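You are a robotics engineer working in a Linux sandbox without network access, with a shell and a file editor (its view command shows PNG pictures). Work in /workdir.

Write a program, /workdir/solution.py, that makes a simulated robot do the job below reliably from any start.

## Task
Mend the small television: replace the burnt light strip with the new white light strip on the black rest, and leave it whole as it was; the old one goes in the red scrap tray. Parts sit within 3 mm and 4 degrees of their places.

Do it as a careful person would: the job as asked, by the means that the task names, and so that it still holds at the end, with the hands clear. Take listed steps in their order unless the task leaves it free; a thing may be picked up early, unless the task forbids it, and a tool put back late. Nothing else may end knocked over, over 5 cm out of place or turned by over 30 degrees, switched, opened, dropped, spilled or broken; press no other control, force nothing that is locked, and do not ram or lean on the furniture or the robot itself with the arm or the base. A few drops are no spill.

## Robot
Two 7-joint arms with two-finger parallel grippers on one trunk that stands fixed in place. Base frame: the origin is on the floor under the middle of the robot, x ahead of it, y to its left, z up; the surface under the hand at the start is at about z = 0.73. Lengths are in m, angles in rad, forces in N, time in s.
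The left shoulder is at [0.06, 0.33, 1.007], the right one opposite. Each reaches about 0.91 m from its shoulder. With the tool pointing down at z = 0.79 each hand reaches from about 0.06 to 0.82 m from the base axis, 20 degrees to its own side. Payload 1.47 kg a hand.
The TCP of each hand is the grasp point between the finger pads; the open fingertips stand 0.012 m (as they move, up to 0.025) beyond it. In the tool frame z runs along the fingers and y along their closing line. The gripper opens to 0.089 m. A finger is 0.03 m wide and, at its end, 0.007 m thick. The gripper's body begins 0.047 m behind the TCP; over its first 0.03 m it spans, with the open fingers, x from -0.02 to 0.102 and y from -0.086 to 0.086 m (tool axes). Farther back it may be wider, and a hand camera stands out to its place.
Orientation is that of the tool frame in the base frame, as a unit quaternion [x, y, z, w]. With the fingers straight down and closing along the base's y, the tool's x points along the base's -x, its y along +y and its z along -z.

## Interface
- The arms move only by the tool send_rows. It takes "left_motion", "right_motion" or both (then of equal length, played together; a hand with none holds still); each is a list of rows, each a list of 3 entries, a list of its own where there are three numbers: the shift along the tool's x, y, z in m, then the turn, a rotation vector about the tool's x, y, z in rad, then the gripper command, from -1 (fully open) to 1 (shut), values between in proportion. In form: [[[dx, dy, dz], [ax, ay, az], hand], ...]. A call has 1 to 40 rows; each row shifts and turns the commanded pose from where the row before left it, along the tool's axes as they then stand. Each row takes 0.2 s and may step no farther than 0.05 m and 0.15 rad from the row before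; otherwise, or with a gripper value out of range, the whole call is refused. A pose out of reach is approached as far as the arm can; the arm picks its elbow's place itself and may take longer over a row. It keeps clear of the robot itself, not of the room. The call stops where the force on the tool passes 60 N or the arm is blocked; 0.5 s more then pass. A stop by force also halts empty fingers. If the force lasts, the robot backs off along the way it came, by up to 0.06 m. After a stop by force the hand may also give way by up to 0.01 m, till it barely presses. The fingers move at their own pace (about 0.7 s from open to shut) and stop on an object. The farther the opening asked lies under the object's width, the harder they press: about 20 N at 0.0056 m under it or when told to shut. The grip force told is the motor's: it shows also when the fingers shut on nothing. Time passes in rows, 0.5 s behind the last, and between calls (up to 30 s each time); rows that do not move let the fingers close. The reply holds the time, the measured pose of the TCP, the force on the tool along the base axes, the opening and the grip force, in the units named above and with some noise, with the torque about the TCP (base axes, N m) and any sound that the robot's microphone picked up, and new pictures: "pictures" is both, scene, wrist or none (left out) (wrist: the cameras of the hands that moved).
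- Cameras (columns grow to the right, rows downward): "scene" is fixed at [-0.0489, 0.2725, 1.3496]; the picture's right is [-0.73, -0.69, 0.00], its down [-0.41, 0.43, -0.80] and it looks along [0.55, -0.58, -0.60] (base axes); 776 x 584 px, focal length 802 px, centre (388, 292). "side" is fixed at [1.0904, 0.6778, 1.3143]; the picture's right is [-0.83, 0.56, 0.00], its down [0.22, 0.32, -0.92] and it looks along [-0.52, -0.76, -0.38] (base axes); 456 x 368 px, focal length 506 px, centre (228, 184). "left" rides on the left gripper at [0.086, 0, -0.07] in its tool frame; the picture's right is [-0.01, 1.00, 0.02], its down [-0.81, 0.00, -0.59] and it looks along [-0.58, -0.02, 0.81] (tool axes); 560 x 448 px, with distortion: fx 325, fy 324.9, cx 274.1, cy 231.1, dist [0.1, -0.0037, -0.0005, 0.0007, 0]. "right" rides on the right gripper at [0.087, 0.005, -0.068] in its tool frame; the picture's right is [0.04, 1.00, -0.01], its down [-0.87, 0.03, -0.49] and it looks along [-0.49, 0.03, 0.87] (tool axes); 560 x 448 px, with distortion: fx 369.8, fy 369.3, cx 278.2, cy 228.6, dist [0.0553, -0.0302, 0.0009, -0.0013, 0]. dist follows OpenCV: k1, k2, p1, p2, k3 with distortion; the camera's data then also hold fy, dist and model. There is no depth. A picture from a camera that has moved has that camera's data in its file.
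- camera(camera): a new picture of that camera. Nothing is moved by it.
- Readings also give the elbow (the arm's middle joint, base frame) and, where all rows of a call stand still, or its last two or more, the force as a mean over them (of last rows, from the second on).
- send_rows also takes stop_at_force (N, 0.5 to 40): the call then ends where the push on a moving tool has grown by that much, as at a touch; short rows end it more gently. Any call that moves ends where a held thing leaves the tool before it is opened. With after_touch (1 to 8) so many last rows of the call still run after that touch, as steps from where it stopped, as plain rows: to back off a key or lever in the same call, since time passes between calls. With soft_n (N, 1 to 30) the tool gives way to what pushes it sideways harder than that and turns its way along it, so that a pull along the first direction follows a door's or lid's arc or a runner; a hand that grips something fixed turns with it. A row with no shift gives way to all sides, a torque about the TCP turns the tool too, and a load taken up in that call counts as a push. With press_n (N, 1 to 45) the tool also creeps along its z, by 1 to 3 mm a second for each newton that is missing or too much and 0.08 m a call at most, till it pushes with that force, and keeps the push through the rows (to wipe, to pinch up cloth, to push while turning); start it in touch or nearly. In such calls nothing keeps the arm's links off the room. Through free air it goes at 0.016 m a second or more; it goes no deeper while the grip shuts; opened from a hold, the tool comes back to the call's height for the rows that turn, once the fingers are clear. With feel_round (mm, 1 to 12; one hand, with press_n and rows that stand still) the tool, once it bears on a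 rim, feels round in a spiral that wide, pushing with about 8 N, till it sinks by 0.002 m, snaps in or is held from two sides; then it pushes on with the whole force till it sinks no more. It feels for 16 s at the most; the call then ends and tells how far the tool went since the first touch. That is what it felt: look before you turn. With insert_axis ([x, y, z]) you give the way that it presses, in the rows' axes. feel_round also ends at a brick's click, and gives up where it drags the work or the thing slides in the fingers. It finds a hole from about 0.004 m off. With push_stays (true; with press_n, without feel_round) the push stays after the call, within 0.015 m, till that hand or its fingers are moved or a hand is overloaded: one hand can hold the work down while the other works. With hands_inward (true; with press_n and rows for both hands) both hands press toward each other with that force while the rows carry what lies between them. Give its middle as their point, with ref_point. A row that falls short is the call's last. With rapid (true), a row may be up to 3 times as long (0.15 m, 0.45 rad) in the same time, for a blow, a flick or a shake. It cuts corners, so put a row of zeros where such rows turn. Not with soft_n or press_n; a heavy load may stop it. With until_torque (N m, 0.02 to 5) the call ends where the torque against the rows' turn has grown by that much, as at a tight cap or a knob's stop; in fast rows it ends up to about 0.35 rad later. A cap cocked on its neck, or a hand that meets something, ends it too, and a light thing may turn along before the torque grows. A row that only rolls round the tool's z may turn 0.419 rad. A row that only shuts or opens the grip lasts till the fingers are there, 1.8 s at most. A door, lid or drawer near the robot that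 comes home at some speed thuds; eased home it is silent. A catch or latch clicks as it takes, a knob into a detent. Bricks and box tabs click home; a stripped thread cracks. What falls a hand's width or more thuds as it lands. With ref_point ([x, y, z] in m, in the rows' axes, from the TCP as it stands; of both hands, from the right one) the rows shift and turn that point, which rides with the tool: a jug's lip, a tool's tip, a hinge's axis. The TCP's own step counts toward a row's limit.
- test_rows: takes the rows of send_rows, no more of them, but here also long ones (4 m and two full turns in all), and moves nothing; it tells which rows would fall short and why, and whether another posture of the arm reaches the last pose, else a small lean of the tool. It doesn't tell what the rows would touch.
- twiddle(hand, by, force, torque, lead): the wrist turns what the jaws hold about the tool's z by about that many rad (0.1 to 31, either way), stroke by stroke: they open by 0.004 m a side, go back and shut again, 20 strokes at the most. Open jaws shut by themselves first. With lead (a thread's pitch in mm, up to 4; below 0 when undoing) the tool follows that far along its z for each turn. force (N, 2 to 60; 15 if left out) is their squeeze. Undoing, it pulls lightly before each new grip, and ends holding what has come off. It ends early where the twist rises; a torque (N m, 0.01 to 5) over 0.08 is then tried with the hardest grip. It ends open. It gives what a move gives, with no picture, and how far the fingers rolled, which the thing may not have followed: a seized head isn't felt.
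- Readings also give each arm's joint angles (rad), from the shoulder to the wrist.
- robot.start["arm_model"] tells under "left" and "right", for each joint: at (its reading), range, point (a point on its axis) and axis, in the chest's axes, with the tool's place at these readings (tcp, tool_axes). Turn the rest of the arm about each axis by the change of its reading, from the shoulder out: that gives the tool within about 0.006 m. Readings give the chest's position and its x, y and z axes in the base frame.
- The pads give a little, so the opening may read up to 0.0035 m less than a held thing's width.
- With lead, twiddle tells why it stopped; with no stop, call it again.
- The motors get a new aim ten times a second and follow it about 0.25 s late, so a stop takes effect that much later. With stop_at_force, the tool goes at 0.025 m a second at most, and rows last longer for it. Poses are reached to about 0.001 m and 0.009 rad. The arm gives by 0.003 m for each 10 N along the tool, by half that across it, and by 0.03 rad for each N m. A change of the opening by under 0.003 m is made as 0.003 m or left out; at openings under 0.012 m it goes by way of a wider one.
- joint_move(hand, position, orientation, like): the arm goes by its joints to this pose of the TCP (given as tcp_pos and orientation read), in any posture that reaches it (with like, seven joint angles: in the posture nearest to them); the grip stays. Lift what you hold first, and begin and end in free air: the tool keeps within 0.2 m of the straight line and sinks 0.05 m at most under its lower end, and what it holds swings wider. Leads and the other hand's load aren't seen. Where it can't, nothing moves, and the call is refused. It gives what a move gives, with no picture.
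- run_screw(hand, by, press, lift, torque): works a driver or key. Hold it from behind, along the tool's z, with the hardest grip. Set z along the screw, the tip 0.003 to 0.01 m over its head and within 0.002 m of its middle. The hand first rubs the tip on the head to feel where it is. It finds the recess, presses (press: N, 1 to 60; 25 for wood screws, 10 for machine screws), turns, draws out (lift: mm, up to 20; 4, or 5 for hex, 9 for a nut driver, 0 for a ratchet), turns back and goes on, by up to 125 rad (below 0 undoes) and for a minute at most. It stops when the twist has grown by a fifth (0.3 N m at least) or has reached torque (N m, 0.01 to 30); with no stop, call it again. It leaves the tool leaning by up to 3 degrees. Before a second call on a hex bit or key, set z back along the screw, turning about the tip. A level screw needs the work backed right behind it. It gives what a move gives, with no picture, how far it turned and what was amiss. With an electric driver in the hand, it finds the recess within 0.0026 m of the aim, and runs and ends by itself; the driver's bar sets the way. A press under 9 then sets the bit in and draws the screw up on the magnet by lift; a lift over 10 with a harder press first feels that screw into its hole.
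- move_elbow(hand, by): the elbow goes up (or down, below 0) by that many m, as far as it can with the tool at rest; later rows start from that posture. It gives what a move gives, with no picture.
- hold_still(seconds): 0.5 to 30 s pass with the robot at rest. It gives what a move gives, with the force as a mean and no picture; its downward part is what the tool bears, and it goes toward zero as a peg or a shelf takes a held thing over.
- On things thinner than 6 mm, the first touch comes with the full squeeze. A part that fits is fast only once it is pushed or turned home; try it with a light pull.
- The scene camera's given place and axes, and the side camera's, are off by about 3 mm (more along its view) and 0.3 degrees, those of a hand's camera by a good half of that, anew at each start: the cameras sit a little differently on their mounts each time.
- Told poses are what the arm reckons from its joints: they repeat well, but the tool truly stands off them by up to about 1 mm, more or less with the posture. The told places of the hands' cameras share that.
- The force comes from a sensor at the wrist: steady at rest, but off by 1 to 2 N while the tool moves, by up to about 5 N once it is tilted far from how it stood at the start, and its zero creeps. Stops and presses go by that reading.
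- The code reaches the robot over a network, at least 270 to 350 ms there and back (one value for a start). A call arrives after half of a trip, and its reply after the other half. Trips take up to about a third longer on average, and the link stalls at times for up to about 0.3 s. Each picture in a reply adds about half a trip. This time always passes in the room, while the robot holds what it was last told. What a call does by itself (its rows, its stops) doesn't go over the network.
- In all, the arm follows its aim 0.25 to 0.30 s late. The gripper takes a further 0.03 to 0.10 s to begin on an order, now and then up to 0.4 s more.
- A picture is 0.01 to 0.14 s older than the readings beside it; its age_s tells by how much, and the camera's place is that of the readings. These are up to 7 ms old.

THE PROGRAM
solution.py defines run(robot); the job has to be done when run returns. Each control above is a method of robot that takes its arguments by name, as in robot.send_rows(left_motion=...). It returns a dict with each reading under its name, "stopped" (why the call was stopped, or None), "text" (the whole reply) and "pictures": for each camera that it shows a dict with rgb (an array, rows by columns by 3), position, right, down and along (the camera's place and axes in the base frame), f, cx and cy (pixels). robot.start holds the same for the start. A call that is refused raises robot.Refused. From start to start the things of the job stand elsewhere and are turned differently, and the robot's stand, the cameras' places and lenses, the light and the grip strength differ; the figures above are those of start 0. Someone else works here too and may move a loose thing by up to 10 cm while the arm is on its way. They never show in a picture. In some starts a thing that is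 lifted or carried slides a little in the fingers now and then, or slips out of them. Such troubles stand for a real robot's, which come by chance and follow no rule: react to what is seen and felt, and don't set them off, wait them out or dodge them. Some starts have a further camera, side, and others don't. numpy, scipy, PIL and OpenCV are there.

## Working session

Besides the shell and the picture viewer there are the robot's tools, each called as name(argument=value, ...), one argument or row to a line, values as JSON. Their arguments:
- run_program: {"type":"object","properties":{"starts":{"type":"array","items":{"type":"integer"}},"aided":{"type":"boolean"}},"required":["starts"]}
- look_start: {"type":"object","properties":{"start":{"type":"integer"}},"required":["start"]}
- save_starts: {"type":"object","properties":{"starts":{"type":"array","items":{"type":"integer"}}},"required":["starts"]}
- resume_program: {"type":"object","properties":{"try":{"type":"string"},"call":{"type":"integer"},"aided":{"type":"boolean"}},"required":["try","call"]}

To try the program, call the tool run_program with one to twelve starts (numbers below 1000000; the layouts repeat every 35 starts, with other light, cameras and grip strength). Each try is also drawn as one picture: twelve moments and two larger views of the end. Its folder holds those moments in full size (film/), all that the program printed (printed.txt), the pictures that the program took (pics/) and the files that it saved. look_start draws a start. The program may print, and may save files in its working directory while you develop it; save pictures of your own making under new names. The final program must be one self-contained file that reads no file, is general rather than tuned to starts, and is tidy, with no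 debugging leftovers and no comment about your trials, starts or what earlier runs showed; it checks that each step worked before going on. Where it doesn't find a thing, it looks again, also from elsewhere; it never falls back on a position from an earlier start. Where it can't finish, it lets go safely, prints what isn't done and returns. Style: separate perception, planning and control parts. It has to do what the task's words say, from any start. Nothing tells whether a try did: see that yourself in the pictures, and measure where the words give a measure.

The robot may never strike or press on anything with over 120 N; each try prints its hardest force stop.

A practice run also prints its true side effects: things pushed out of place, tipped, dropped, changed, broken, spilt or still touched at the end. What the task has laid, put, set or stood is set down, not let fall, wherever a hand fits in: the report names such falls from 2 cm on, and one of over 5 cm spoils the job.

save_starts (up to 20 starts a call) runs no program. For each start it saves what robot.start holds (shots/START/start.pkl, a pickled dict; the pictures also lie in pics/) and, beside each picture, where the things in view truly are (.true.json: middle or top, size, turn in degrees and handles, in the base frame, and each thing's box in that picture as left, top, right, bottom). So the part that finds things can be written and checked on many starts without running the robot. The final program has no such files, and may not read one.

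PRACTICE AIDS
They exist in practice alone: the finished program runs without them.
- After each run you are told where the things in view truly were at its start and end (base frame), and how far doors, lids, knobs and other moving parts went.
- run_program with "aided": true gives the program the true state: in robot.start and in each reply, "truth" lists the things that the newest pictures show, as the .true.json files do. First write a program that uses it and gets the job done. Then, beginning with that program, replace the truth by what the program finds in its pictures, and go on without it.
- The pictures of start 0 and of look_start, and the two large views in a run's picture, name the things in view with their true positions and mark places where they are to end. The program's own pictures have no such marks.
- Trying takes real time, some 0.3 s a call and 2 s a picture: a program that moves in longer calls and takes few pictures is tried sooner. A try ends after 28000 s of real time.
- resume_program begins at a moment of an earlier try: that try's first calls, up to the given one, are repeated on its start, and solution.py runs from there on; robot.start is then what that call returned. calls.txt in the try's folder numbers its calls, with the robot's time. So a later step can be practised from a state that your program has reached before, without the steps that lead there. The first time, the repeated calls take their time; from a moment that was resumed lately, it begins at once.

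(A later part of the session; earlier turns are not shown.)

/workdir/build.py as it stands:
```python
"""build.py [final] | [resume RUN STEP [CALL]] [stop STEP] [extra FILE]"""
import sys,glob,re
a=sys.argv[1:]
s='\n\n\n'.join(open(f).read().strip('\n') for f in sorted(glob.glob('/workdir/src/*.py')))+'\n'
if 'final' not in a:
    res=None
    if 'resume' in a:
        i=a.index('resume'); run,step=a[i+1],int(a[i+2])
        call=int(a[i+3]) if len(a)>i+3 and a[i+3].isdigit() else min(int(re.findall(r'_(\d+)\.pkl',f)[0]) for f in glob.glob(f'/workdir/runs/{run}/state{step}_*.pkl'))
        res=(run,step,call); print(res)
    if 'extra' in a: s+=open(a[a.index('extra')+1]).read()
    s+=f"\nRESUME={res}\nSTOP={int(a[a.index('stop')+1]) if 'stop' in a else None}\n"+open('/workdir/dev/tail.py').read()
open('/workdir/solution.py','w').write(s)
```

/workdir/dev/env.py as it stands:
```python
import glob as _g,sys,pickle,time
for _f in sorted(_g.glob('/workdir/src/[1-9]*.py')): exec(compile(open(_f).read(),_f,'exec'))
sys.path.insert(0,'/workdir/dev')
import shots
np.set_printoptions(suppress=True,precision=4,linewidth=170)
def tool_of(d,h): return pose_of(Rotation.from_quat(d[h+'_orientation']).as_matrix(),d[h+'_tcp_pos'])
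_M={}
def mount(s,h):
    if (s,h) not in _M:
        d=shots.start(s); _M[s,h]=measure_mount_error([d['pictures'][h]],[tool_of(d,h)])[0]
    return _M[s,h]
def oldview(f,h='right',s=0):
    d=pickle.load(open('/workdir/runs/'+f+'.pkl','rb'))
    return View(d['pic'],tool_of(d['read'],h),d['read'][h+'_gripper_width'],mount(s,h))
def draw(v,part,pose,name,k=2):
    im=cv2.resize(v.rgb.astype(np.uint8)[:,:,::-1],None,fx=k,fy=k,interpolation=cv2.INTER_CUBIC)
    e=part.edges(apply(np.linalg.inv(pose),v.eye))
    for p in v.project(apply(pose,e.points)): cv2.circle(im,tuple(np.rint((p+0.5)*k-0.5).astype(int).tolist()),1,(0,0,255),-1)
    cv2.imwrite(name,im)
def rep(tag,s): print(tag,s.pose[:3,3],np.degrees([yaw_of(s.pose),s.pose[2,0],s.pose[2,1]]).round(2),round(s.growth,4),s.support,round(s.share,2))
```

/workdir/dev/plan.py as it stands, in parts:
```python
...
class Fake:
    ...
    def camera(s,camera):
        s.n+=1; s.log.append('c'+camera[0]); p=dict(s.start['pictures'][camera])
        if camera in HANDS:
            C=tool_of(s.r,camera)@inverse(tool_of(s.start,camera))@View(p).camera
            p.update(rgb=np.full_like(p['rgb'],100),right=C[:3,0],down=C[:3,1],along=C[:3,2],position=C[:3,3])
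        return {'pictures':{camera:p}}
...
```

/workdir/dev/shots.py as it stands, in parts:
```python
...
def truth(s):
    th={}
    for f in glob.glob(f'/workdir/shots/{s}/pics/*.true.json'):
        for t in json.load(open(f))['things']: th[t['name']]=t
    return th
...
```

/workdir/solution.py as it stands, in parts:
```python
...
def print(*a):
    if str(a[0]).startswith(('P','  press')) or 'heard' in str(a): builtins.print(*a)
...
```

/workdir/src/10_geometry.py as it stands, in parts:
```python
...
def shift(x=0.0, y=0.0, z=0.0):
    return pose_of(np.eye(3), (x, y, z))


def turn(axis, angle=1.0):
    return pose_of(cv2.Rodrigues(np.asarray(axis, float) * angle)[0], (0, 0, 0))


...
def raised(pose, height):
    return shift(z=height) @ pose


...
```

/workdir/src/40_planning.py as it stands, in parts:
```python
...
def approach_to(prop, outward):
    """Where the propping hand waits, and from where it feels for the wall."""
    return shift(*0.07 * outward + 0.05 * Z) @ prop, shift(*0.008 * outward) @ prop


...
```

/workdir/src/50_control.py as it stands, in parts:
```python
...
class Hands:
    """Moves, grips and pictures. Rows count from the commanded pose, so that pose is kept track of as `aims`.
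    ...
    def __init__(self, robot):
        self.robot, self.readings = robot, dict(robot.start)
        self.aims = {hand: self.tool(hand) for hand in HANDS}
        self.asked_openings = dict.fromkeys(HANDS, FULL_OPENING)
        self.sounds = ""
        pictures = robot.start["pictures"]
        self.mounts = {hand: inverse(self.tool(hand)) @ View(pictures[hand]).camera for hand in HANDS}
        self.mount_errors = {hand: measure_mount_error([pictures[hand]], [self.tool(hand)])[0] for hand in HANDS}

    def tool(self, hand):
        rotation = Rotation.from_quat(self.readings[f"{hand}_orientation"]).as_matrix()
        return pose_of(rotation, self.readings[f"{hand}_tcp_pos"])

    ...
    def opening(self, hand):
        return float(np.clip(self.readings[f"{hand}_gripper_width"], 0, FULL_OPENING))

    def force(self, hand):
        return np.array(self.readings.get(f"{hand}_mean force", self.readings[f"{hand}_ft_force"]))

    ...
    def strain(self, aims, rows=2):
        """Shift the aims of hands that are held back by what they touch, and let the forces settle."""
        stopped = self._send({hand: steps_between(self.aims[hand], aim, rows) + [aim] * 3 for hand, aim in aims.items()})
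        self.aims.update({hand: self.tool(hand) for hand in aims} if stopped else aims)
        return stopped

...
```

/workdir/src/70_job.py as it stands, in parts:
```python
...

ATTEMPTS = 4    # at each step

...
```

```bash
cd /workdir && sed -i 's/shift(\*0.07 \* outward + 0.05 \* Z)/shift(*0.1 * outward + 0.08 * Z)/' src/40_planning.py && cat > dev/all.sh <<'E'
cd /workdir; export OMP_NUM_THREADS=1
python dev/plan.py $(seq 0 17) > /tmp/p0.txt 2>&1 & python dev/plan.py $(seq 18 34) > /tmp/p1.txt 2>&1; wait; cat /tmp/p0.txt /tmp/p1.txt > /tmp/p.txt
E
time sh dev/all.sh; cat /tmp/p.txt | sed 's/\[\([LR]\)[^]]*\] */\1/g'
```

```text
0 1 n46 t91 cpu5 LRpark(0.06 -0.28 0) RTROUBLE take off the diffuser: no camera can get a view
1 1 n139 t235 cpu7 RRpark(-0.00 0.34 0) RW0.40/40 RRRRRRRTROUBLE put back the diffuser: no camera can get a view
2 1 n43 t86 cpu4 Lgap -0.018 gap -0.019 gap -0.018 Lpark(-0.02 0.30 0) LTROUBLE take off the diffuser: no camera can get a view
3 1 n47 t91 cpu4 RLpark(0.02 0.32 0) LTROUBLE take off the diffuser: no camera can get a view
4 1 n42 t81 cpu4 LLpark(0.02 0.30 0) LTROUBLE take off the diffuser: no camera can get a view
5 1 n178 t288 cpu8 LLpark(0.02 0.30 0) LW0.44/57 LLLRRRLW0.37/28 LW0.37/28 L
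6 1 n48 t97 cpu5 LLpark(0.02 -0.30 0) RTROUBLE take off the diffuser: no camera can get a view
7 1 n185 t297 cpu9 RLpark(-0.08 0.30 0) LW0.47/52 RRRRRRLW0.35/33 LW0.35/33 L
8 1 n47 t91 cpu4 RLpark(-0.04 0.30 0) LTROUBLE take off the diffuser: no camera can get a view
9 1 n43 t87 cpu4 Lgap -0.018 gap -0.019 gap -0.018 Lpark(0.02 0.30 0) LTROUBLE take off the diffuser: no camera can get a view
10 1 n45 t90 cpu4 RLpark(-0.04 0.34 0) LTROUBLE take off the diffuser: no camera can get a view
11 1 n45 t88 cpu4 LLpark(-0.08 0.28 -57) LTROUBLE take off the diffuser: no camera can get a view
12 1 n43 t86 cpu5 Lgap -0.019 Lpark(-0.00 0.30 0) LTROUBLE take off the diffuser: no camera can get a view
13 1 n11 t16 cpu2 RTROUBLE take off the screen: the left hand has no free way
14 1 n12 t19 cpu2 RTROUBLE take off the screen: the left hand has no free way
15 1 n12 t19 cpu2 LTROUBLE take off the screen: the right hand has no free way
16 1 n12 t19 cpu1 RTROUBLE take off the screen: the left hand has no free way
17 1 n12 t19 cpu2 RTROUBLE take off the screen: the left hand has no free way
18 1 n13 t21 cpu2 LTROUBLE take off the screen: the right hand has no free way
19 1 n13 t22 cpu3 LTROUBLE take off the screen: the right hand has no free way
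20 1 n93 t167 cpu8 RRpark(-0.00 0.30 0) RW0.40/26 LRLTROUBLE put the burnt strip in the scrap tray: the right hand can't make way
21 1 n13 t23 cpu2 LTROUBLE take off the screen: the right hand has no free way
22 1 n44 t88 cpu5 RLpark(0.04 0.30 0) LTROUBLE take off the diffuser: no camera can get a view
23 1 n90 t159 cpu7 RRpark(-0.10 0.28 85) RW0.42/29 RRRTROUBLE put the burnt strip in the scrap tray: the burnt strip isn't between the fingers
24 1 n12 t19 cpu2 LTROUBLE take off the screen: the right hand has no free way
25 1 n44 t89 cpu5 RLpark(0.02 0.30 0) LTROUBLE take off the diffuser: no camera can get a view
26 1 n43 t84 cpu5 LLpark(-0.00 0.28 0) LTROUBLE take off the diffuser: no camera can get a view
27 1 n43 t85 cpu5 LLpark(0.06 0.28 0) LTROUBLE take off the diffuser: no camera can get a view
28 1 n79 t146 cpu7 RLpark(0.02 0.30 0) LW0.45/52 LLTROUBLE put the burnt strip in the scrap tray: the right hand can't make way
29 1 n44 t90 cpu5 RLpark(-0.04 0.30 0) LTROUBLE take off the diffuser: no camera can get a view
30 1 n12 t19 cpu2 RTROUBLE take off the screen: the left hand has no free way
31 1 n42 t82 cpu4 LLpark(-0.02 0.28 0) LTROUBLE take off the diffuser: no camera can get a view
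32 1 n149 t251 cpu9 Rgap -0.019 Rpark(-0.06 0.32 0) RW0.45/53 Rgap -0.006 RRRRRRTROUBLE put back the diffuser: no camera can get a view
33 1 n180 t290 cpu8 LLpark(-0.04 0.30 0) LW0.57/40 RRLRRRLW0.37/31 LW0.37/31 L
34 1 n45 t91 cpu5 Lgap -0.018 gap -0.019 gap -0.018 Lpark(0.02 0.28 -85) LTROUBLE take off the diffuser: no camera can get a view
real	1m33.241s
user	2m57.849s
sys	0m2.165s
```

```bash
cd /workdir && sed -i 's/^ATTEMPTS = 4 /ATTEMPTS = 1 /' src/70_job.py && python build.py && sed -i 's/^ATTEMPTS = 1 /ATTEMPTS = 4 /' src/70_job.py
```

```text
(no output)
```

run_program(
  starts=[5,7],
  aided=true,
)

```text
start 5: the program ran to its end; ended at 89 s after 40 calls; force stops 0; side effects: none; picture: runs/028_start5/film.png
truly, at the start (base frame, m): small television case middle [0.576, -0.046, 0.745], turned -103.0 degrees; white light strip middle [0.402, 0.085, 0.742], turned -121.0 degrees; silver-framed screen middle [0.576, -0.046, 0.774], turned -103.0 degrees; scrap top [0.338, -0.249, 0.73], turned -102.0 degrees; black rest middle [0.399, 0.061, 0.732], turned -106.0 degrees; red scrap tray middle [0.338, -0.249, 0.737], turned -102.0 degrees; backlight leaflet middle [0.822, -0.012, 0.85], turned -99.0 degrees
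truly, at the end (base frame, m): small television case middle [0.576, -0.047, 0.745], turned -103.0 degrees; white light strip middle [0.402, 0.085, 0.742], turned -121.0 degrees; silver-framed screen middle [0.576, -0.047, 0.773], turned -103.0 degrees; scrap top [0.338, -0.249, 0.73], turned -102.0 degrees; red scrap tray middle [0.338, -0.249, 0.737], turned -102.0 degrees; black rest middle [0.399, 0.061, 0.732], turned -106.0 degrees; backlight leaflet middle [0.822, -0.012, 0.85], turned -99.0 degrees
Couldn't take off the screen: its catch still holds.
Not done: take off the screen; take off the diffuser; tell which strip is burnt; pull the first post; pull the second post; put the burnt strip in the scrap tray; fit the new strip; press on the first post; press on the second post; put back the diffuser; put back the screen; click the screen home
END call 40 t89 cpu 13

start 7: the program ran to its end; ended at 155 s after 72 calls; force stops 0; side effects: none; picture: runs/028_start7/film.png
truly, at the start (base frame, m): small television case middle [0.563, -0.136, 0.755], turned -101.0 degrees; white light strip middle [0.402, -0.053, 0.753], turned -86.0 degrees; silver-framed screen middle [0.563, -0.136, 0.782], turned -101.0 degrees; scrap top [0.362, -0.305, 0.741], turned -99.0 degrees; black rest middle [0.402, -0.053, 0.742], turned -86.0 degrees; red scrap tray middle [0.362, -0.305, 0.748], turned -99.0 degrees; backlight leaflet middle [0.799, -0.122, 0.867], turned -98.0 degrees
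truly, at the end (base frame, m): small television case middle [0.564, -0.137, 0.755], turned -101.0 degrees; white light strip middle [0.402, -0.053, 0.753], turned -86.0 degrees; white light strip middle [0.528, -0.129, 0.753], turned -101.0 degrees; white diffuser panel middle [0.523, 0.176, 0.774], turned -87.0 degrees; silver-framed screen middle [0.523, 0.176, 0.751], turned -87.0 degrees; blue support post middle [0.609, -0.101, 0.76], turned -101.0 degrees; blue support post middle [0.592, -0.187, 0.759], turned -101.0 degrees; blue support post middle [0.536, -0.086, 0.759], turned -101.0 degrees; blue support post middle [0.519, -0.173, 0.759], turned -101.0 degrees; burnt light strip middle [0.601, -0.144, 0.753], turned -101.0 degrees; scrap top [0.362, -0.305, 0.741], turned -99.0 degrees; backlight leaflet middle [0.799, -0.122, 0.867], turned -98.0 degrees; black rest middle [0.402, -0.053, 0.742], turned -86.0 degrees; red scrap tray middle [0.362, -0.305, 0.748], turned -99.0 degrees
Couldn't pull the first post: it doesn't come off.
Not done: pull the first post; pull the second post; put the burnt strip in the scrap tray; fit the new strip; press on the first post; press on the second post; put back the diffuser; put back the screen; click the screen home
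END call 72 t155 cpu 13
```

```bash
cd /workdir; cut -c1-170 runs/028_start5/log.txt; cut -c1-170 runs/028_start7/log.txt | sed -n '/step 2/,$p'
```

```text
== step 0 find the television: call 0 t0 cpu 0
     saw screen [ 0.5842 -0.0545  0.79  ] [-12.7   0.   -0. ] size 1.0513 n217 0.91 moved [-1.4 -0.  -0. ] 
     MISSED screen [ 0.5813 -0.064   0.79  ] [-12.9   0.   -0. ] size 0.9229 n51 0.54 moved [-0.6  4.   0. ] 
     saw screen [ 0.5744 -0.0451  0.79  ] [-12.7  -0.   -0. ] size 1.0262 n185 0.88 moved [ 2.6  3.  -0. ] 
     saw screen [ 0.5788 -0.0446  0.79  ] [-12.8  -0.    0. ] size 1.0333 n133 0.68 moved [-3.1 -1.4 -0. ] 
  1 joint l t9 p[0.4752, -0.0365, 1.026] F[-0.9, -0.3, 0.1] w0.0887 q3=0.14 q7=0.83 
  2 look left
  3 joint r t12 p[0.5226, -0.265, 1.0709] F[-0.3, -0.3, -0.3] w0.0887 q3=0.00 q7=1.93 
  4 look right
     saw screen [ 0.5731 -0.047   0.79  ] [-12.8  -0.   -0. ] size 1.0305 n213 1.00 moved [-0.1  1.8  0. ] ERR [-2.9 -1.   1.5] 0.2
     saw screen [ 0.5751 -0.0484  0.79  ] [-12.9  -0.   -0. ] size 1.0317 n228 1.00 moved [1.8 0.5 0. ] ERR [-0.9 -2.4  1.5] 0.1
     saw screen [ 0.5736 -0.047   0.7887] [-12.8  -0.   -0. ] size 1.0336 n366 0.65 moved [ 0.1 -0.   0.4] ERR [-2.4 -1.  -0.3] 0.2
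  5 look scene
== step 1 find the new strip and the scrap tray: call 5 t12 cpu 5
     saw new strip [0.4003 0.0843 0.739 ] [-30.9   0.2   0. ] size 1.0336 n353 0.78 moved [-0.6 -0.  -0.7] ERR [-1.7 -0.7 -0. ] 0.1
     saw scrap tray [ 0.3341 -0.2501  0.7484] [-12.6   0.    0. ] size 1.0336 n48 0.76 moved [-362.9   93.2    0. ] ERR [-3.9 -1.1  0.1] -0.6
== step 2 take off the screen: call 5 t12 cpu 8
  6 joint r t21 p[0.4464, -0.4334, 0.9455] F[-0.4, 0.0, 0.1] w0.0887 q3=-0.04 q7=0.00 
  7 send_ l2 t22 p[0.4751, -0.0366, 1.0258] F[-0.82, -0.79, -0.14] w0.0360 q3=0.14 q7=0.83 
  8 joint l t25 p[0.4723, -0.1326, 0.8656] F[-0.3, -0.2, -0.1] w0.0360 q3=0.00 q7=2.19 
  9 look left
     MISSED screen [ 0.5761 -0.0396  0.7912] [-12.8  -0.2  -0.2] size 1.0336 n61 0.62 moved [2.4 7.5 2.4] ERR [0.  6.4 2.2] 0.2
     MISSED screen [ 0.5806 -0.0221  0.8004] [-12.7  -0.1  -9.1] size 1.0336 n48 0.59 moved [ 9.  24.1 11.7] ERR [ 4.1 21.5 11.6] 0.3
  10 joint l t28 p[0.3707, -0.0757, 1.0255] F[-0.4, -1.1, 0.0] w0.0360 q3=0.09 q7=1.94 
  11 look left
     saw screen [ 0.5733 -0.0474  0.7889] [-12.7  -0.4  -0.1] size 1.0336 n254 1.00 moved [ 1.7 -1.2  0.1] ERR [-2.8 -1.4 -0.1] 0.3
  12 send_ l3 t31 p[0.4706, -0.0715, 1.0011] F[-0.9, -1.2, 0.3] w0.0360 q3=-0.05 q7=1.47 
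  13 look left
     saw screen [ 0.5737 -0.0474  0.7891] [-12.8  -0.3  -0.1] size 1.0336 n199 1.00 moved [-0.1 -0.3  0.2] ERR [-2.4 -1.4  0.1] 0.2
  14 joint l t34 p[0.473, -0.1322, 0.8703] F[-0.1, 0.1, 0.1] w0.0360 q3=-0.01 q7=2.18 
  15 look left
     saw screen [ 0.575  -0.0451  0.7912] [-12.8  -0.2  -0.3] size 1.0336 n80 1.00 moved [1.3 2.3 2.1] ERR [-1.1  0.8  2.2] 0.2
  16 send_ l2 t36 p[0.4743, -0.1298, 0.8281] F[-0.2, -0.2, 0.4] w0.0360 q3=-0.01 q7=2.17 
  17 send_ l15 t40 p[0.4744, -0.1303, 0.8045] F[-0.8, -0.4, 0.1] w0.0360 q3=-0.01 q7=2.17 
  18 send_ l2 t41 p[0.4742, -0.1305, 0.8054] F[0.28, -0.08, 1.17] w0.0140 q3=-0.01 q7=2.17 
  19 send_ r2 t44 p[0.4465, -0.4332, 0.9456] F[-0.25, -0.1, 0.1] w0.0000 q3=-0.04 q7=0.01 
  20 send_ r8 t46 p[0.4514, -0.2797, 0.8434] F[0.2, -0.8, -0.5] w0.0000 q3=-0.17 q7=-0.89 
  21 send_ r7 t48 p[0.4717, -0.1909, 0.7615] F[-0.2, -0.4, -0.3] w0.0000 q3=-0.02 q7=-1.07 
  22 send_ r15 t51 p[0.4726, -0.1843, 0.7622] F[-0.4, -1.4, -0.9] w0.0000 q3=-0.01 q7=-1.06 ['touch']
  23 send_ l7 t54 p[0.4745, -0.1311, 0.8113] F[0.62, 2.55, -1.47] w0.0140 q3=0.00 q7=2.15 ['heard: pop']
          r p[0.4732, -0.183, 0.7623] F[-0.28, -0.66, -0.45] w0.0000
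  24 send_ l8 t56 p[0.4737, -0.1301, 0.8106] F[-0.23, -0.09, -2.98] w0.0140 q3=-0.00 q7=2.15 
          r p[0.4716, -0.1908, 0.762] F[0.18, -0.35, -0.03] w0.0000
  25 send_ r7 t58 p[0.4502, -0.2797, 0.8424] F[0.2, -0.5, -1.1] w0.0000 q3=-0.17 q7=-0.89 
  26 send_ l28 t61 p[0.4739, -0.131, 0.8063] F[-0.7, -0.5, 0.7] w0.0140 q3=-0.01 q7=2.17 ['touch']
  27 send_ l2 t62 p[0.4738, -0.1305, 0.806] F[-0.42, -0.01, 0.19] w0.0360 q3=-0.01 q7=2.17 
  28 send_ l3 t64 p[0.4739, -0.1302, 0.8661] F[-0.2, -0.1, -0.1] w0.0360 q3=-0.02 q7=2.17 
  29 send_ l4 t67 p[0.4973, -0.0277, 0.8649] F[-0.4, 0.0, 0.0] w0.0360 q3=-0.05 q7=2.00 
  30 look left
     saw screen [ 0.5749 -0.0437  0.7919] [-12.7  -0.5  -0.2] size 1.0336 n95 1.00 moved [-0.2  1.8  3.6] ERR [-1.2  2.3  1.9] 0.3
  31 send_ l2 t69 p[0.4982, -0.0262, 0.8276] F[-0.2, 0.0, 0.1] w0.0360 q3=-0.05 q7=2.00 
  32 send_ l15 t73 p[0.4984, -0.0263, 0.8055] F[0.0, -0.1, 0.4] w0.0360 q3=-0.05 q7=2.00 
  33 send_ l2 t74 p[0.4982, -0.0267, 0.8059] F[-0.38, 0.06, 2.14] w0.0145 q3=-0.05 q7=2.00 
  34 send_ l7 t77 p[0.4981, -0.026, 0.8087] F[1.91, -1.52, -3.74] w0.0145 q3=-0.05 q7=2.00 
  35 send_ l7 t79 p[0.4976, -0.0261, 0.8121] F[-0.01, 0.04, -3.45] w0.0145 q3=-0.05 q7=2.00 
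  36 send_ l7 t81 p[0.4973, -0.026, 0.8139] F[-0.34, 0.04, -3.56] w0.0140 q3=-0.05 q7=2.00 
  37 send_ l9 t84 p[0.4981, -0.0267, 0.8062] F[-2.02, 0.76, 1.92] w0.0140 q3=-0.05 q7=2.00 
TROUBLE take off the screen -> its catch still holds
Couldn't take off the screen: its catch still holds.
  38 send_ l24 t86 p[0.4978, -0.0259, 0.8048] F[-0.4, -0.3, -1.0] w0.0140 q3=-0.05 q7=2.00 ['touch']
  39 send_ l2 t87 p[0.4978, -0.0262, 0.8055] F[-0.6, 0.07, -0.4] w0.0360 q3=-0.05 q7=2.00 
  40 send_ l3 t89 p[0.4976, -0.0259, 0.8654] F[-0.6, -0.1, -0.4] w0.0360 q3=-0.05 q7=2.00 
Not done: take off the screen; take off the diffuser; tell which strip is burnt; pull the first post; pull the second post; put the burnt strip in the scrap tray; fit the
END call 40 t89 cpu 13
== step 2 take off the screen: call 5 t14 cpu 8
  6 send_ l9 t21 p[0.5607, 0.331, 0.954] F[-0.1, -0.1, 0.0] w0.0888 q3=-0.11 q7=-1.58 
  7 send_ r2 t23 p[0.4595, -0.1283, 0.9747] F[-0.64, -0.12, 0.01] w0.0360 q3=0.01 q7=1.27 
  8 joint r t25 p[0.5084, -0.0229, 0.8711] F[0.0, 0.1, 0.1] w0.0360 q3=0.00 q7=2.37 
  9 look right
     saw screen [ 0.5653 -0.1357  0.797 ] [-11.1   0.1   0.6] size 0.9891 n90 1.00 moved [ 1.4 -0.1  3.1] ERR [2.4 0.4 0.7] -0.1
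  10 send_ r2 t27 p[0.5097, -0.0231, 0.8341] F[-0.4, -0.2, 0.1] w0.0360 q3=0.00 q7=2.36 
  11 send_ r15 t31 p[0.5099, -0.0233, 0.8141] F[0.0, 0.0, 0.7] w0.0360 q3=0.00 q7=2.36 ['touch']
  12 send_ r1 t32 p[0.5098, -0.0235, 0.815] F[-0.3, -0.2, -0.1] w0.0360 q3=0.00 q7=2.36 
  13 send_ r2 t34 p[0.5099, -0.0233, 0.8151] F[-0.43, 0.13, 0.25] w0.0135 q3=0.00 q7=2.36 
  14 send_ l2 t36 p[0.5603, 0.3299, 0.9539] F[0.07, -0.02, 0.05] w0.0000 q3=-0.11 q7=-1.58 
  15 send_ l14 t39 p[0.55, 0.122, 0.8552] F[0.0, 0.2, -0.3] w0.0000 q3=0.01 q7=-0.71 
  16 send_ l7 t42 p[0.5314, 0.0321, 0.7739] F[0.4, -0.3, -0.3] w0.0000 q3=0.12 q7=-0.78 
  17 send_ l14 t45 p[0.5301, 0.025, 0.7745] F[0.4, 0.1, -0.3] w0.0000 q3=0.13 q7=-0.78 ['touch']
  18 send_ l7 t47 p[0.5301, 0.0248, 0.7745] F[0.21, 2.14, 0.46] w0.0000 q3=0.13 q7=-0.78 
          r p[0.51, -0.0241, 0.8182] F[0.4, -2.74, -7.3] w0.0135
  19 send_ l5 t49 p[0.5304, 0.0246, 0.7737] F[-0.01, 3.65, 1.97] w0.0000 q3=0.13 q7=-0.78 
          r p[0.51, -0.0243, 0.8184] F[0.74, -3.7, -9.28] w0.0135
  20 send_ l5 t51 p[0.5308, 0.0245, 0.7729] F[0.15, 4.72, 2.84] w0.0000 q3=0.13 q7=-0.78 
          r p[0.5101, -0.0243, 0.8195] F[0.96, -4.92, -10.56] w0.0135
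  21 send_ l5 t52 p[0.5299, 0.0239, 0.7702] F[0.6, 4.81, 0.57] w0.0000 q3=0.13 q7=-0.78 ['heard: pop']
          r p[0.5112, -0.0219, 0.8256] F[-0.96, -5.73, -4.52] w0.0135
  22 send_ l8 t55 p[0.5318, 0.0327, 0.774] F[0.18, -0.31, -0.28] w0.0000 q3=0.12 q7=-0.79 
          r p[0.5102, -0.023, 0.8246] F[0.15, 0.91, -2.67] w0.0135
  23 send_ l7 t57 p[0.5497, 0.1224, 0.8549] F[0.2, -0.1, 0.0] w0.0000 q3=0.03 q7=-0.71 
  24 send_ r33 t60 p[0.5104, -0.0236, 0.8163] F[-0.2, 0.1, 0.4] w0.0135 q3=-0.00 q7=2.37 ['touch']
  25 send_ r2 t62 p[0.5099, -0.0234, 0.8159] F[-0.35, -0.28, -0.16] w0.0360 q3=0.00 q7=2.36 
  26 send_ r3 t63 p[0.5096, -0.0238, 0.876] F[-0.4, -0.1, -0.1] w0.0360 q3=-0.00 q7=2.36 
  27 send_ r3 t66 p[0.4897, -0.122, 0.8751] F[-0.5, -0.1, 0.0] w0.0360 q3=-0.06 q7=2.20 
  28 look right
     saw screen [ 0.5656 -0.1364  0.7987] [-11.5  -0.2   0.3] size 0.9891 n106 1.00 moved [ 0.6 -0.5  0.9] ERR [1.5 0.7 0.4] 0.5
  29 send_ r2 t68 p[0.4914, -0.1214, 0.8348] F[0.2, -0.3, -0.1] w0.0360 q3=-0.05 q7=2.20 
  30 send_ r15 t72 p[0.4921, -0.1212, 0.8151] F[-0.2, -0.3, 0.7] w0.0360 q3=-0.05 q7=2.20 ['touch']
  31 send_ r1 t73 p[0.492, -0.121, 0.8162] F[0.0, -0.1, -0.1] w0.0360 q3=-0.05 q7=2.20 
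  32 send_ r2 t74 p[0.4919, -0.1209, 0.8162] F[-0.53, 0.01, 0.12] w0.0135 q3=-0.05 q7=2.20 
  33 send_ r7 t76 p[0.4919, -0.1212, 0.8212] F[-0.01, -0.4, -3.38] w0.0135 q3=-0.05 q7=2.19 
  34 send_ l5 t79 p[0.5498, 0.1229, 1.0155] F[-0.1, -0.2, -0.1] w0.0000 q3=0.02 q7=-0.43 
  35 joint l t81 p[0.1175, 0.1178, 1.0175] F[0.5, 0.1, -0.1] w0.0000 q3=0.02 q7=-0.02 
  36 send_ l2 t83 p[0.1173, 0.1179, 0.9537] F[0.2, 0.3, 0.0] w0.0000 q3=0.03 q7=-0.03 
  37 send_ r17 t87 p[0.4492, 0.1739, 0.8016] F[-0.5, -0.1, -3.2] w0.0135 q3=0.09 q7=2.47 
  38 send_ r1 t88 p[0.4488, 0.1729, 0.7919] F[-0.2, -0.5, -3.1] w0.0135 q3=0.09 q7=2.47 
  39 send_ r12 t91 p[0.4492, 0.1734, 0.7842] F[-0.5, -0.3, -1.8] w0.0135 q3=0.08 q7=2.47 ['touch']
  40 send_ r2 t92 p[0.4493, 0.1736, 0.7843] F[-0.36, -0.03, -0.74] w0.0360 q3=0.08 q7=2.47 
  41 send_ r3 t94 p[0.4485, 0.173, 0.844] F[-0.2, -0.2, -0.2] w0.0360 q3=0.08 q7=2.47 
== step 3 take off the diffuser: call 41 t94 cpu 11
  42 send_ r2 t95 p[0.4486, 0.1731, 0.8442] F[-0.27, -0.11, -0.31] w0.0314 q3=0.08 q7=2.47 
  43 send_ r9 t98 p[0.4925, -0.1223, 0.8589] F[-0.4, -0.4, -0.2] w0.0314 q3=-0.08 q7=2.20 
  44 look right
     saw diffuser [ 0.5658 -0.1364  0.7866] [-11.3  -0.2   0.3] size 0.9891 n99 1.00 moved [-0.1 -0.2  3.5] ERR [1.8 0.6 0.1] -0.3
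  45 send_ r2 t100 p[0.4923, -0.1216, 0.8202] F[-0.2, -0.2, -0.4] w0.0314 q3=-0.08 q7=2.18 
  46 send_ r15 t104 p[0.4935, -0.1213, 0.802] F[-0.6, -0.4, 0.4] w0.0314 q3=-0.08 q7=2.19 ['touch']
  47 send_ r1 t105 p[0.4926, -0.1209, 0.8034] F[0.0, -0.2, -0.2] w0.0314 q3=-0.07 q7=2.19 
  48 send_ r2 t106 p[0.4927, -0.1209, 0.8035] F[-0.16, -0.2, -0.07] w0.0089 q3=-0.07 q7=2.19 
  49 joint l t110 p[0.6075, 0.1678, 1.0873] F[0.2, -0.2, -0.1] w0.0000 q3=-0.01 q7=-0.11 
  50 look left
     saw screen [0.5209 0.1774 0.7631] [ 3.2 -0.2  0.1] size 0.9891 n205 0.91 moved [-3.8 -0.5  0.8] ERR [-2.1  1.4 -2.3] 0.2
  51 send_ r16 t115 p[0.4467, 0.1733, 0.8064] F[-0.4, -0.7, -1.6] w0.0089 q3=0.06 q7=2.46 
  52 look left
     saw diffuser [0.517  0.1773 0.7865] [3.4 0.1 0.2] size 0.9891 n127 1.00 moved [-4.1 -0.  -3.7] ERR [-2.   1.4 -2.9] 0.4
  53 send_ r9 t118 p[0.4507, 0.1735, 0.7997] F[-0.3, 0.1, -0.3] w0.0089 q3=0.06 q7=2.45 ['touch']
  54 send_ r2 t119 p[0.4491, 0.1734, 0.799] F[0.01, -0.32, -0.28] w0.0314 q3=0.05 q7=2.45 
  55 send_ r3 t121 p[0.4493, 0.1736, 0.8595] F[-0.1, -0.2, -0.4] w0.0314 q3=0.05 q7=2.45 
== step 4 tell which strip is burnt: call 55 t121 cpu 12
  56 send_ r1 t122 p[0.4491, 0.1733, 0.8777] F[-0.2, -0.4, -0.3] w0.0314 q3=0.05 q7=2.45 
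  57 joint r t125 p[0.4801, -0.0981, 0.9028] F[0.0, 0.1, 0.2] w0.0314 q3=-0.04 q7=1.90 
  58 look right
     saw case [ 0.5646 -0.1351  0.7729] [-11.3   0.    0. ] size 0.9891 n250 1.00 moved [-1.2  1.4  1.8] ERR [ 0.6  1.9 -0.9] -0.3
== step 5 pull the first post: call 58 t125 cpu 13
  59 joint r t128 p[0.2153, -0.1745, 0.9536] F[0.4, 0.0, -0.3] w0.0314 q3=0.03 q7=1.55 
  60 send_ l2 t130 p[0.607, 0.1669, 1.0873] F[0.08, -0.07, -0.28] w0.0281 q3=-0.01 q7=-0.10 
  61 send_ l12 t134 p[0.6102, -0.0974, 0.8369] F[0.0, 0.1, -0.4] w0.0281 q3=0.25 q7=-1.02 
  62 look left
     saw case [ 0.5642 -0.135   0.7721] [-11.   0.   0.] size 0.9891 n145 0.98 moved [-0.3  0.  -0.8] ERR [ 0.2  2.  -1.7] -0.0
     saw post [ 0.6096 -0.0992  0.7492] [-11.   0.   0.] size 0.9891 n38 1.00 moved [-0.  -0.7 -0. ] ERR [ 0.6  1.8 -0.7] 0.0
  63 send_ l2 t136 p[0.6093, -0.099, 0.7949] F[0.0, 0.1, -0.1] w0.0281 q3=0.24 q7=-1.01 
  64 send_ l12 t140 p[0.6085, -0.1002, 0.7766] F[0.2, -0.1, -0.1] w0.0281 q3=0.24 q7=-1.00 
  65 send_ l2 t141 p[0.6087, -0.1001, 0.7768] F[0.41, -0.08, -0.15] w0.0135 q3=0.24 q7=-1.00 
  66 send_ l7 t144 p[0.609, -0.0997, 0.7806] F[-0.16, 0.07, -6.27] w0.0135 q3=0.24 q7=-1.00 
  67 send_ l7 t146 p[0.6087, -0.1, 0.7827] F[-0.16, 0.02, -6.31] w0.0135 q3=0.24 q7=-1.00 
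  68 send_ l7 t148 p[0.6087, -0.0991, 0.785] F[-0.13, 0.1, -6.35] w0.0135 q3=0.24 q7=-1.00 
  69 send_ l9 t151 p[0.6091, -0.0998, 0.7773] F[-0.62, 0.75, -1.57] w0.0135 q3=0.24 q7=-1.00 
TROUBLE pull the first post -> it doesn't come off
Couldn't pull the first post: it doesn't come off.
  70 send_ l14 t152 p[0.6093, -0.0999, 0.7773] F[0.7, -0.3, -0.1] w0.0135 q3=0.24 q7=-1.00 ['touch']
  71 send_ l2 t154 p[0.6093, -0.0999, 0.7773] F[0.14, -0.01, 0.09] w0.0277 q3=0.24 q7=-1.00 
  72 send_ l3 t155 p[0.6089, -0.0995, 0.8376] F[0.4, -0.2, -0.3] w0.0277 q3=0.25 q7=-1.01 
Not done: pull the first post; pull the second post; put the burnt strip in the scrap tray; fit the new strip; press on the first post; press on the second post; put back
END call 72 t155 cpu 13
```

```bash
cd /workdir && cat > /tmp/x.py <<'E'

def run(robot):
    H=Hands(robot); h='left'; H.asked_openings[h]=0.0
    start=H.aims[h]; foot=start@shift(z=0.026)
    def at(up,ax=0,ay=0,az=0): H.strain({h:raised(foot@turn((ax,ay,az))@shift(z=-0.026),up)},rows=3)
    at(0.003)
    for a in ((0.02,0,0),(-0.02,0,0),(0.05,0,0),(-0.05,0,0),(0,0.03,0),(0,-0.03,0),(0,0.08,0),(0,-0.08,0),(0,0,0.15),(0,0,-0.15)):
        at(0.003,*a); print(a,H.tool(h)[2,3],H.force(h),H.readings[h+'_ft_torque'],H.opening(h),H.sounds)
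        if 'pop' in H.sounds: break
E
cat > /tmp/mk.py <<'E'
import glob,sys
s='\n\n\n'.join(open(f).read().strip('\n') for f in sorted(glob.glob('/workdir/src/[1-5]*.py')))+'\n'
a=s.index('        pictures = robot.start["pictures"]\n        self.mounts'); b=s.index('    def tool(self, hand)')
s=s[:a]+'\n'+s[b:]
open('/workdir/solution.py','w').write(s+open('/tmp/x.py').read())
E
python /tmp/mk.py; cp /tmp/mk.py dev/mk.py; sed -n 63,68p runs/028_start7/calls.txt | cut -c1-150; python - <<'E'
import sys; sys.path.insert(0,'/workdir/dev'); import shots
for n in (5,7): t=shots.truth(n); print(n,t['silver-framed screen']['size'],t['silver-framed screen']['size'][0]/.2654,t['small television case']['size'][0]/.258,t['silver-framed screen']['foot_top_z'])
E
```

```text
63 135.6 s send_rows
64 139.6 s send_rows
65 141.3 s send_rows
66 143.5 s send_rows
67 145.8 s send_rows
68 148.0 s send_rows
5 [0.275, 0.173, 0.03] 1.0361718161266014 1.0348837209302326 [0.759, 0.789]
7 [0.261, 0.164, 0.028] 0.9834212509419743 0.9806201550387597 [0.768, 0.797]
```

resume_program(
  try="028_start7",
  call=65,
)

```text
start 7: the program ran to its end; ended at 164 s after 11 calls; force stops 0; side effects: bl post is still touched; picture: runs/029_start7/film.png
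truly, at the start (base frame, m): small television case middle [0.563, -0.136, 0.755], turned -101.0 degrees; white light strip middle [0.402, -0.053, 0.753], turned -86.0 degrees; silver-framed screen middle [0.563, -0.136, 0.782], turned -101.0 degrees; scrap top [0.362, -0.305, 0.741], turned -99.0 degrees; black rest middle [0.402, -0.053, 0.742], turned -86.0 degrees; red scrap tray middle [0.362, -0.305, 0.748], turned -99.0 degrees; backlight leaflet middle [0.799, -0.122, 0.867], turned -98.0 degrees
truly, at the end (base frame, m): small television case middle [0.564, -0.136, 0.755], turned -101.0 degrees; white light strip middle [0.402, -0.053, 0.753], turned -86.0 degrees; white light strip middle [0.527, -0.129, 0.753], turned -101.0 degrees; white diffuser panel middle [0.523, 0.176, 0.774], turned -87.0 degrees; silver-framed screen middle [0.523, 0.176, 0.751], turned -87.0 degrees; blue support post middle [0.609, -0.1, 0.763], turned -93.0 degrees; blue support post middle [0.536, -0.086, 0.759], turned -101.0 degrees; blue support post middle [0.519, -0.172, 0.759], turned -101.0 degrees; burnt light strip middle [0.6, -0.143, 0.753], turned -101.0 degrees; scrap top [0.362, -0.305, 0.741], turned -99.0 degrees; backlight leaflet middle [0.799, -0.122, 0.867], turned -98.0 degrees; black rest middle [0.402, -0.053, 0.742], turned -86.0 degrees; red scrap tray middle [0.362, -0.305, 0.748], turned -99.0 degrees
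(0.02, 0, 0) 0.7781 [ 0.08 -0.44 -6.26] [0.02, 0.06, 0.01] 0.0135 
(-0.02, 0, 0) 0.778 [ 0.32  0.21 -6.36] [-0.03, 0.02, 0.0] 0.0135 
(0.05, 0, 0) 0.7784 [ 0.49  0.48 -6.21] [-0.01, 0.04, -0.01] 0.0135 
(-0.05, 0, 0) 0.7775 [-0.13 -0.27 -5.73] [0.01, 0.03, 0.0] 0.0135 
(0, 0.03, 0) 0.7778 [ 0.56  0.36 -5.96] [0.0, 0.04, -0.01] 0.0135 
(0, -0.03, 0) 0.778 [-0.02 -0.49 -6.01] [-0.02, 0.03, 0.0] 0.0135 
(0, 0.08, 0) 0.7784 [ 0.13  0.16 -5.65] [0.03, 0.06, -0.01] 0.0135 
(0, -0.08, 0) 0.7789 [-0.07 -0.5  -4.06] [-0.04, 0.0, 0.0] 0.0135 
(0, 0, 0.15) 0.7791 [ 0.12 -0.14 -2.95] [-0.01, 0.03, -0.01] 0.0135 
(0, 0, -0.15) 0.7804 [-0.17  0.69 -0.65] [0.0, 0.03, 0.0] 0.0135
```

```bash
cd /workdir && cat > /tmp/x.py <<'E'

def run(robot):
    H=Hands(robot); h='left'; H.asked_openings[h]=0.0
    start=H.aims[h]; foot=start@shift(z=0.026)
    def at(up,ax=0,ay=0,az=0):
        H.strain({h:raised(foot@turn((ax,ay,az))@shift(z=-0.026),up)},rows=3)
        T=robot.camera(camera='scene')['truth']
        p=min((t for t in T if 'post' in t['name']),key=lambda t:np.linalg.norm(t['centre']-start[:3,3]),default=None); c=[t['centre'] for t in T if 'case' in t['name']]
        print((up,ax,ay,az),H.tool(h)[2,3],H.force(h),H.readings[h+'_ft_torque'],H.opening(h),p and (p['centre'],p['yaw']),c,H.sounds)
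    at(0.004)
    for a in (0.15,-0.15,0.15,-0.15): at(0.004,az=a)
    at(0.006);at(0.008);at(0.012)
E
sed -i "s/camera='scene'/camera='left'/" /tmp/x.py; python dev/mk.py
```

```text
(no output)
```

resume_program(
  try="028_start7",
  call=65,
  aided=true,
)

```text
start 7: the program ran to its end; ended at 162 s after 16 calls; force stops 0; side effects: bl post is still touched; picture: runs/030_start7/film.png
truly, at the start (base frame, m): small television case middle [0.563, -0.136, 0.755], turned -101.0 degrees; white light strip middle [0.402, -0.053, 0.753], turned -86.0 degrees; silver-framed screen middle [0.563, -0.136, 0.782], turned -101.0 degrees; scrap top [0.362, -0.305, 0.741], turned -99.0 degrees; black rest middle [0.402, -0.053, 0.742], turned -86.0 degrees; red scrap tray middle [0.362, -0.305, 0.748], turned -99.0 degrees; backlight leaflet middle [0.799, -0.122, 0.867], turned -98.0 degrees
truly, at the end (base frame, m): small television case middle [0.564, -0.137, 0.755], turned -101.0 degrees; white light strip middle [0.402, -0.053, 0.753], turned -86.0 degrees; white light strip middle [0.527, -0.129, 0.753], turned -101.0 degrees; white diffuser panel middle [0.523, 0.176, 0.774], turned -87.0 degrees; silver-framed screen middle [0.523, 0.176, 0.751], turned -87.0 degrees; blue support post middle [0.609, -0.101, 0.772], turned -101.0 degrees; blue support post middle [0.592, -0.187, 0.759], turned -101.0 degrees; blue support post middle [0.536, -0.086, 0.759], turned -101.0 degrees; blue support post middle [0.519, -0.173, 0.759], turned -101.0 degrees; burnt light strip middle [0.6, -0.144, 0.753], turned -101.0 degrees; backlight leaflet middle [0.799, -0.122, 0.867], turned -98.0 degrees; black rest middle [0.402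, -0.053, 0.742], turned -86.0 degrees; red scrap tray middle [0.362, -0.305, 0.748], turned -99.0 degrees; tall glass valve middle [0.785, 0.274, 0.79], turned -140.0 degrees
(0.004, 0, 0, 0) 0.7784 [ 0.11  0.04 -6.32] [-0.01, 0.04, -0.01] 0.0135 ([0.608, -0.101, 0.761], -101.0) [[0.563, -0.137, 0.757]] 
(0.004, 0, 0, 0.15) 0.7794 [-0.37 -0.33 -6.39] [-0.03, 0.01, 0.0] 0.0135 ([0.609, -0.1, 0.762], -110.0) [[0.563, -0.136, 0.757]] 
(0.004, 0, 0, -0.15) 0.7791 [ 0.05  0.   -6.22] [-0.03, 0.03, 0.01] 0.0135 ([0.609, -0.1, 0.762], -93.0) [[0.564, -0.137, 0.755]] 
(0.004, 0, 0, 0.15) 0.7823 [0.55 0.07 2.18] [0.02, 0.0, -0.01] 0.0135 ([0.609, -0.1, 0.765], -110.0) [[0.564, -0.137, 0.755]] pop
(0.004, 0, 0, -0.15) 0.782 [ 1.09 -0.64  2.16] [-0.02, 0.0, 0.0] 0.0135 ([0.609, -0.101, 0.765], -93.0) [[0.564, -0.137, 0.755]] pop
(0.006, 0, 0, 0) 0.7834 [-0.06  0.18  0.09] [0.01, 0.01, 0.0] 0.0135 ([0.609, -0.101, 0.766], -101.0) [[0.564, -0.137, 0.755]] pop
(0.008, 0, 0, 0) 0.7852 [ 0.07 -0.18 -0.04] [0.03, 0.01, 0.0] 0.0135 ([0.609, -0.101, 0.768], -101.0) [[0.564, -0.137, 0.755]] pop
(0.012, 0, 0, 0) 0.7895 [ 0.06  0.   -0.18] [-0.01, 0.01, -0.01] 0.0135 ([0.609, -0.101, 0.772], -101.0) [[0.564, -0.137, 0.755]] pop
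```

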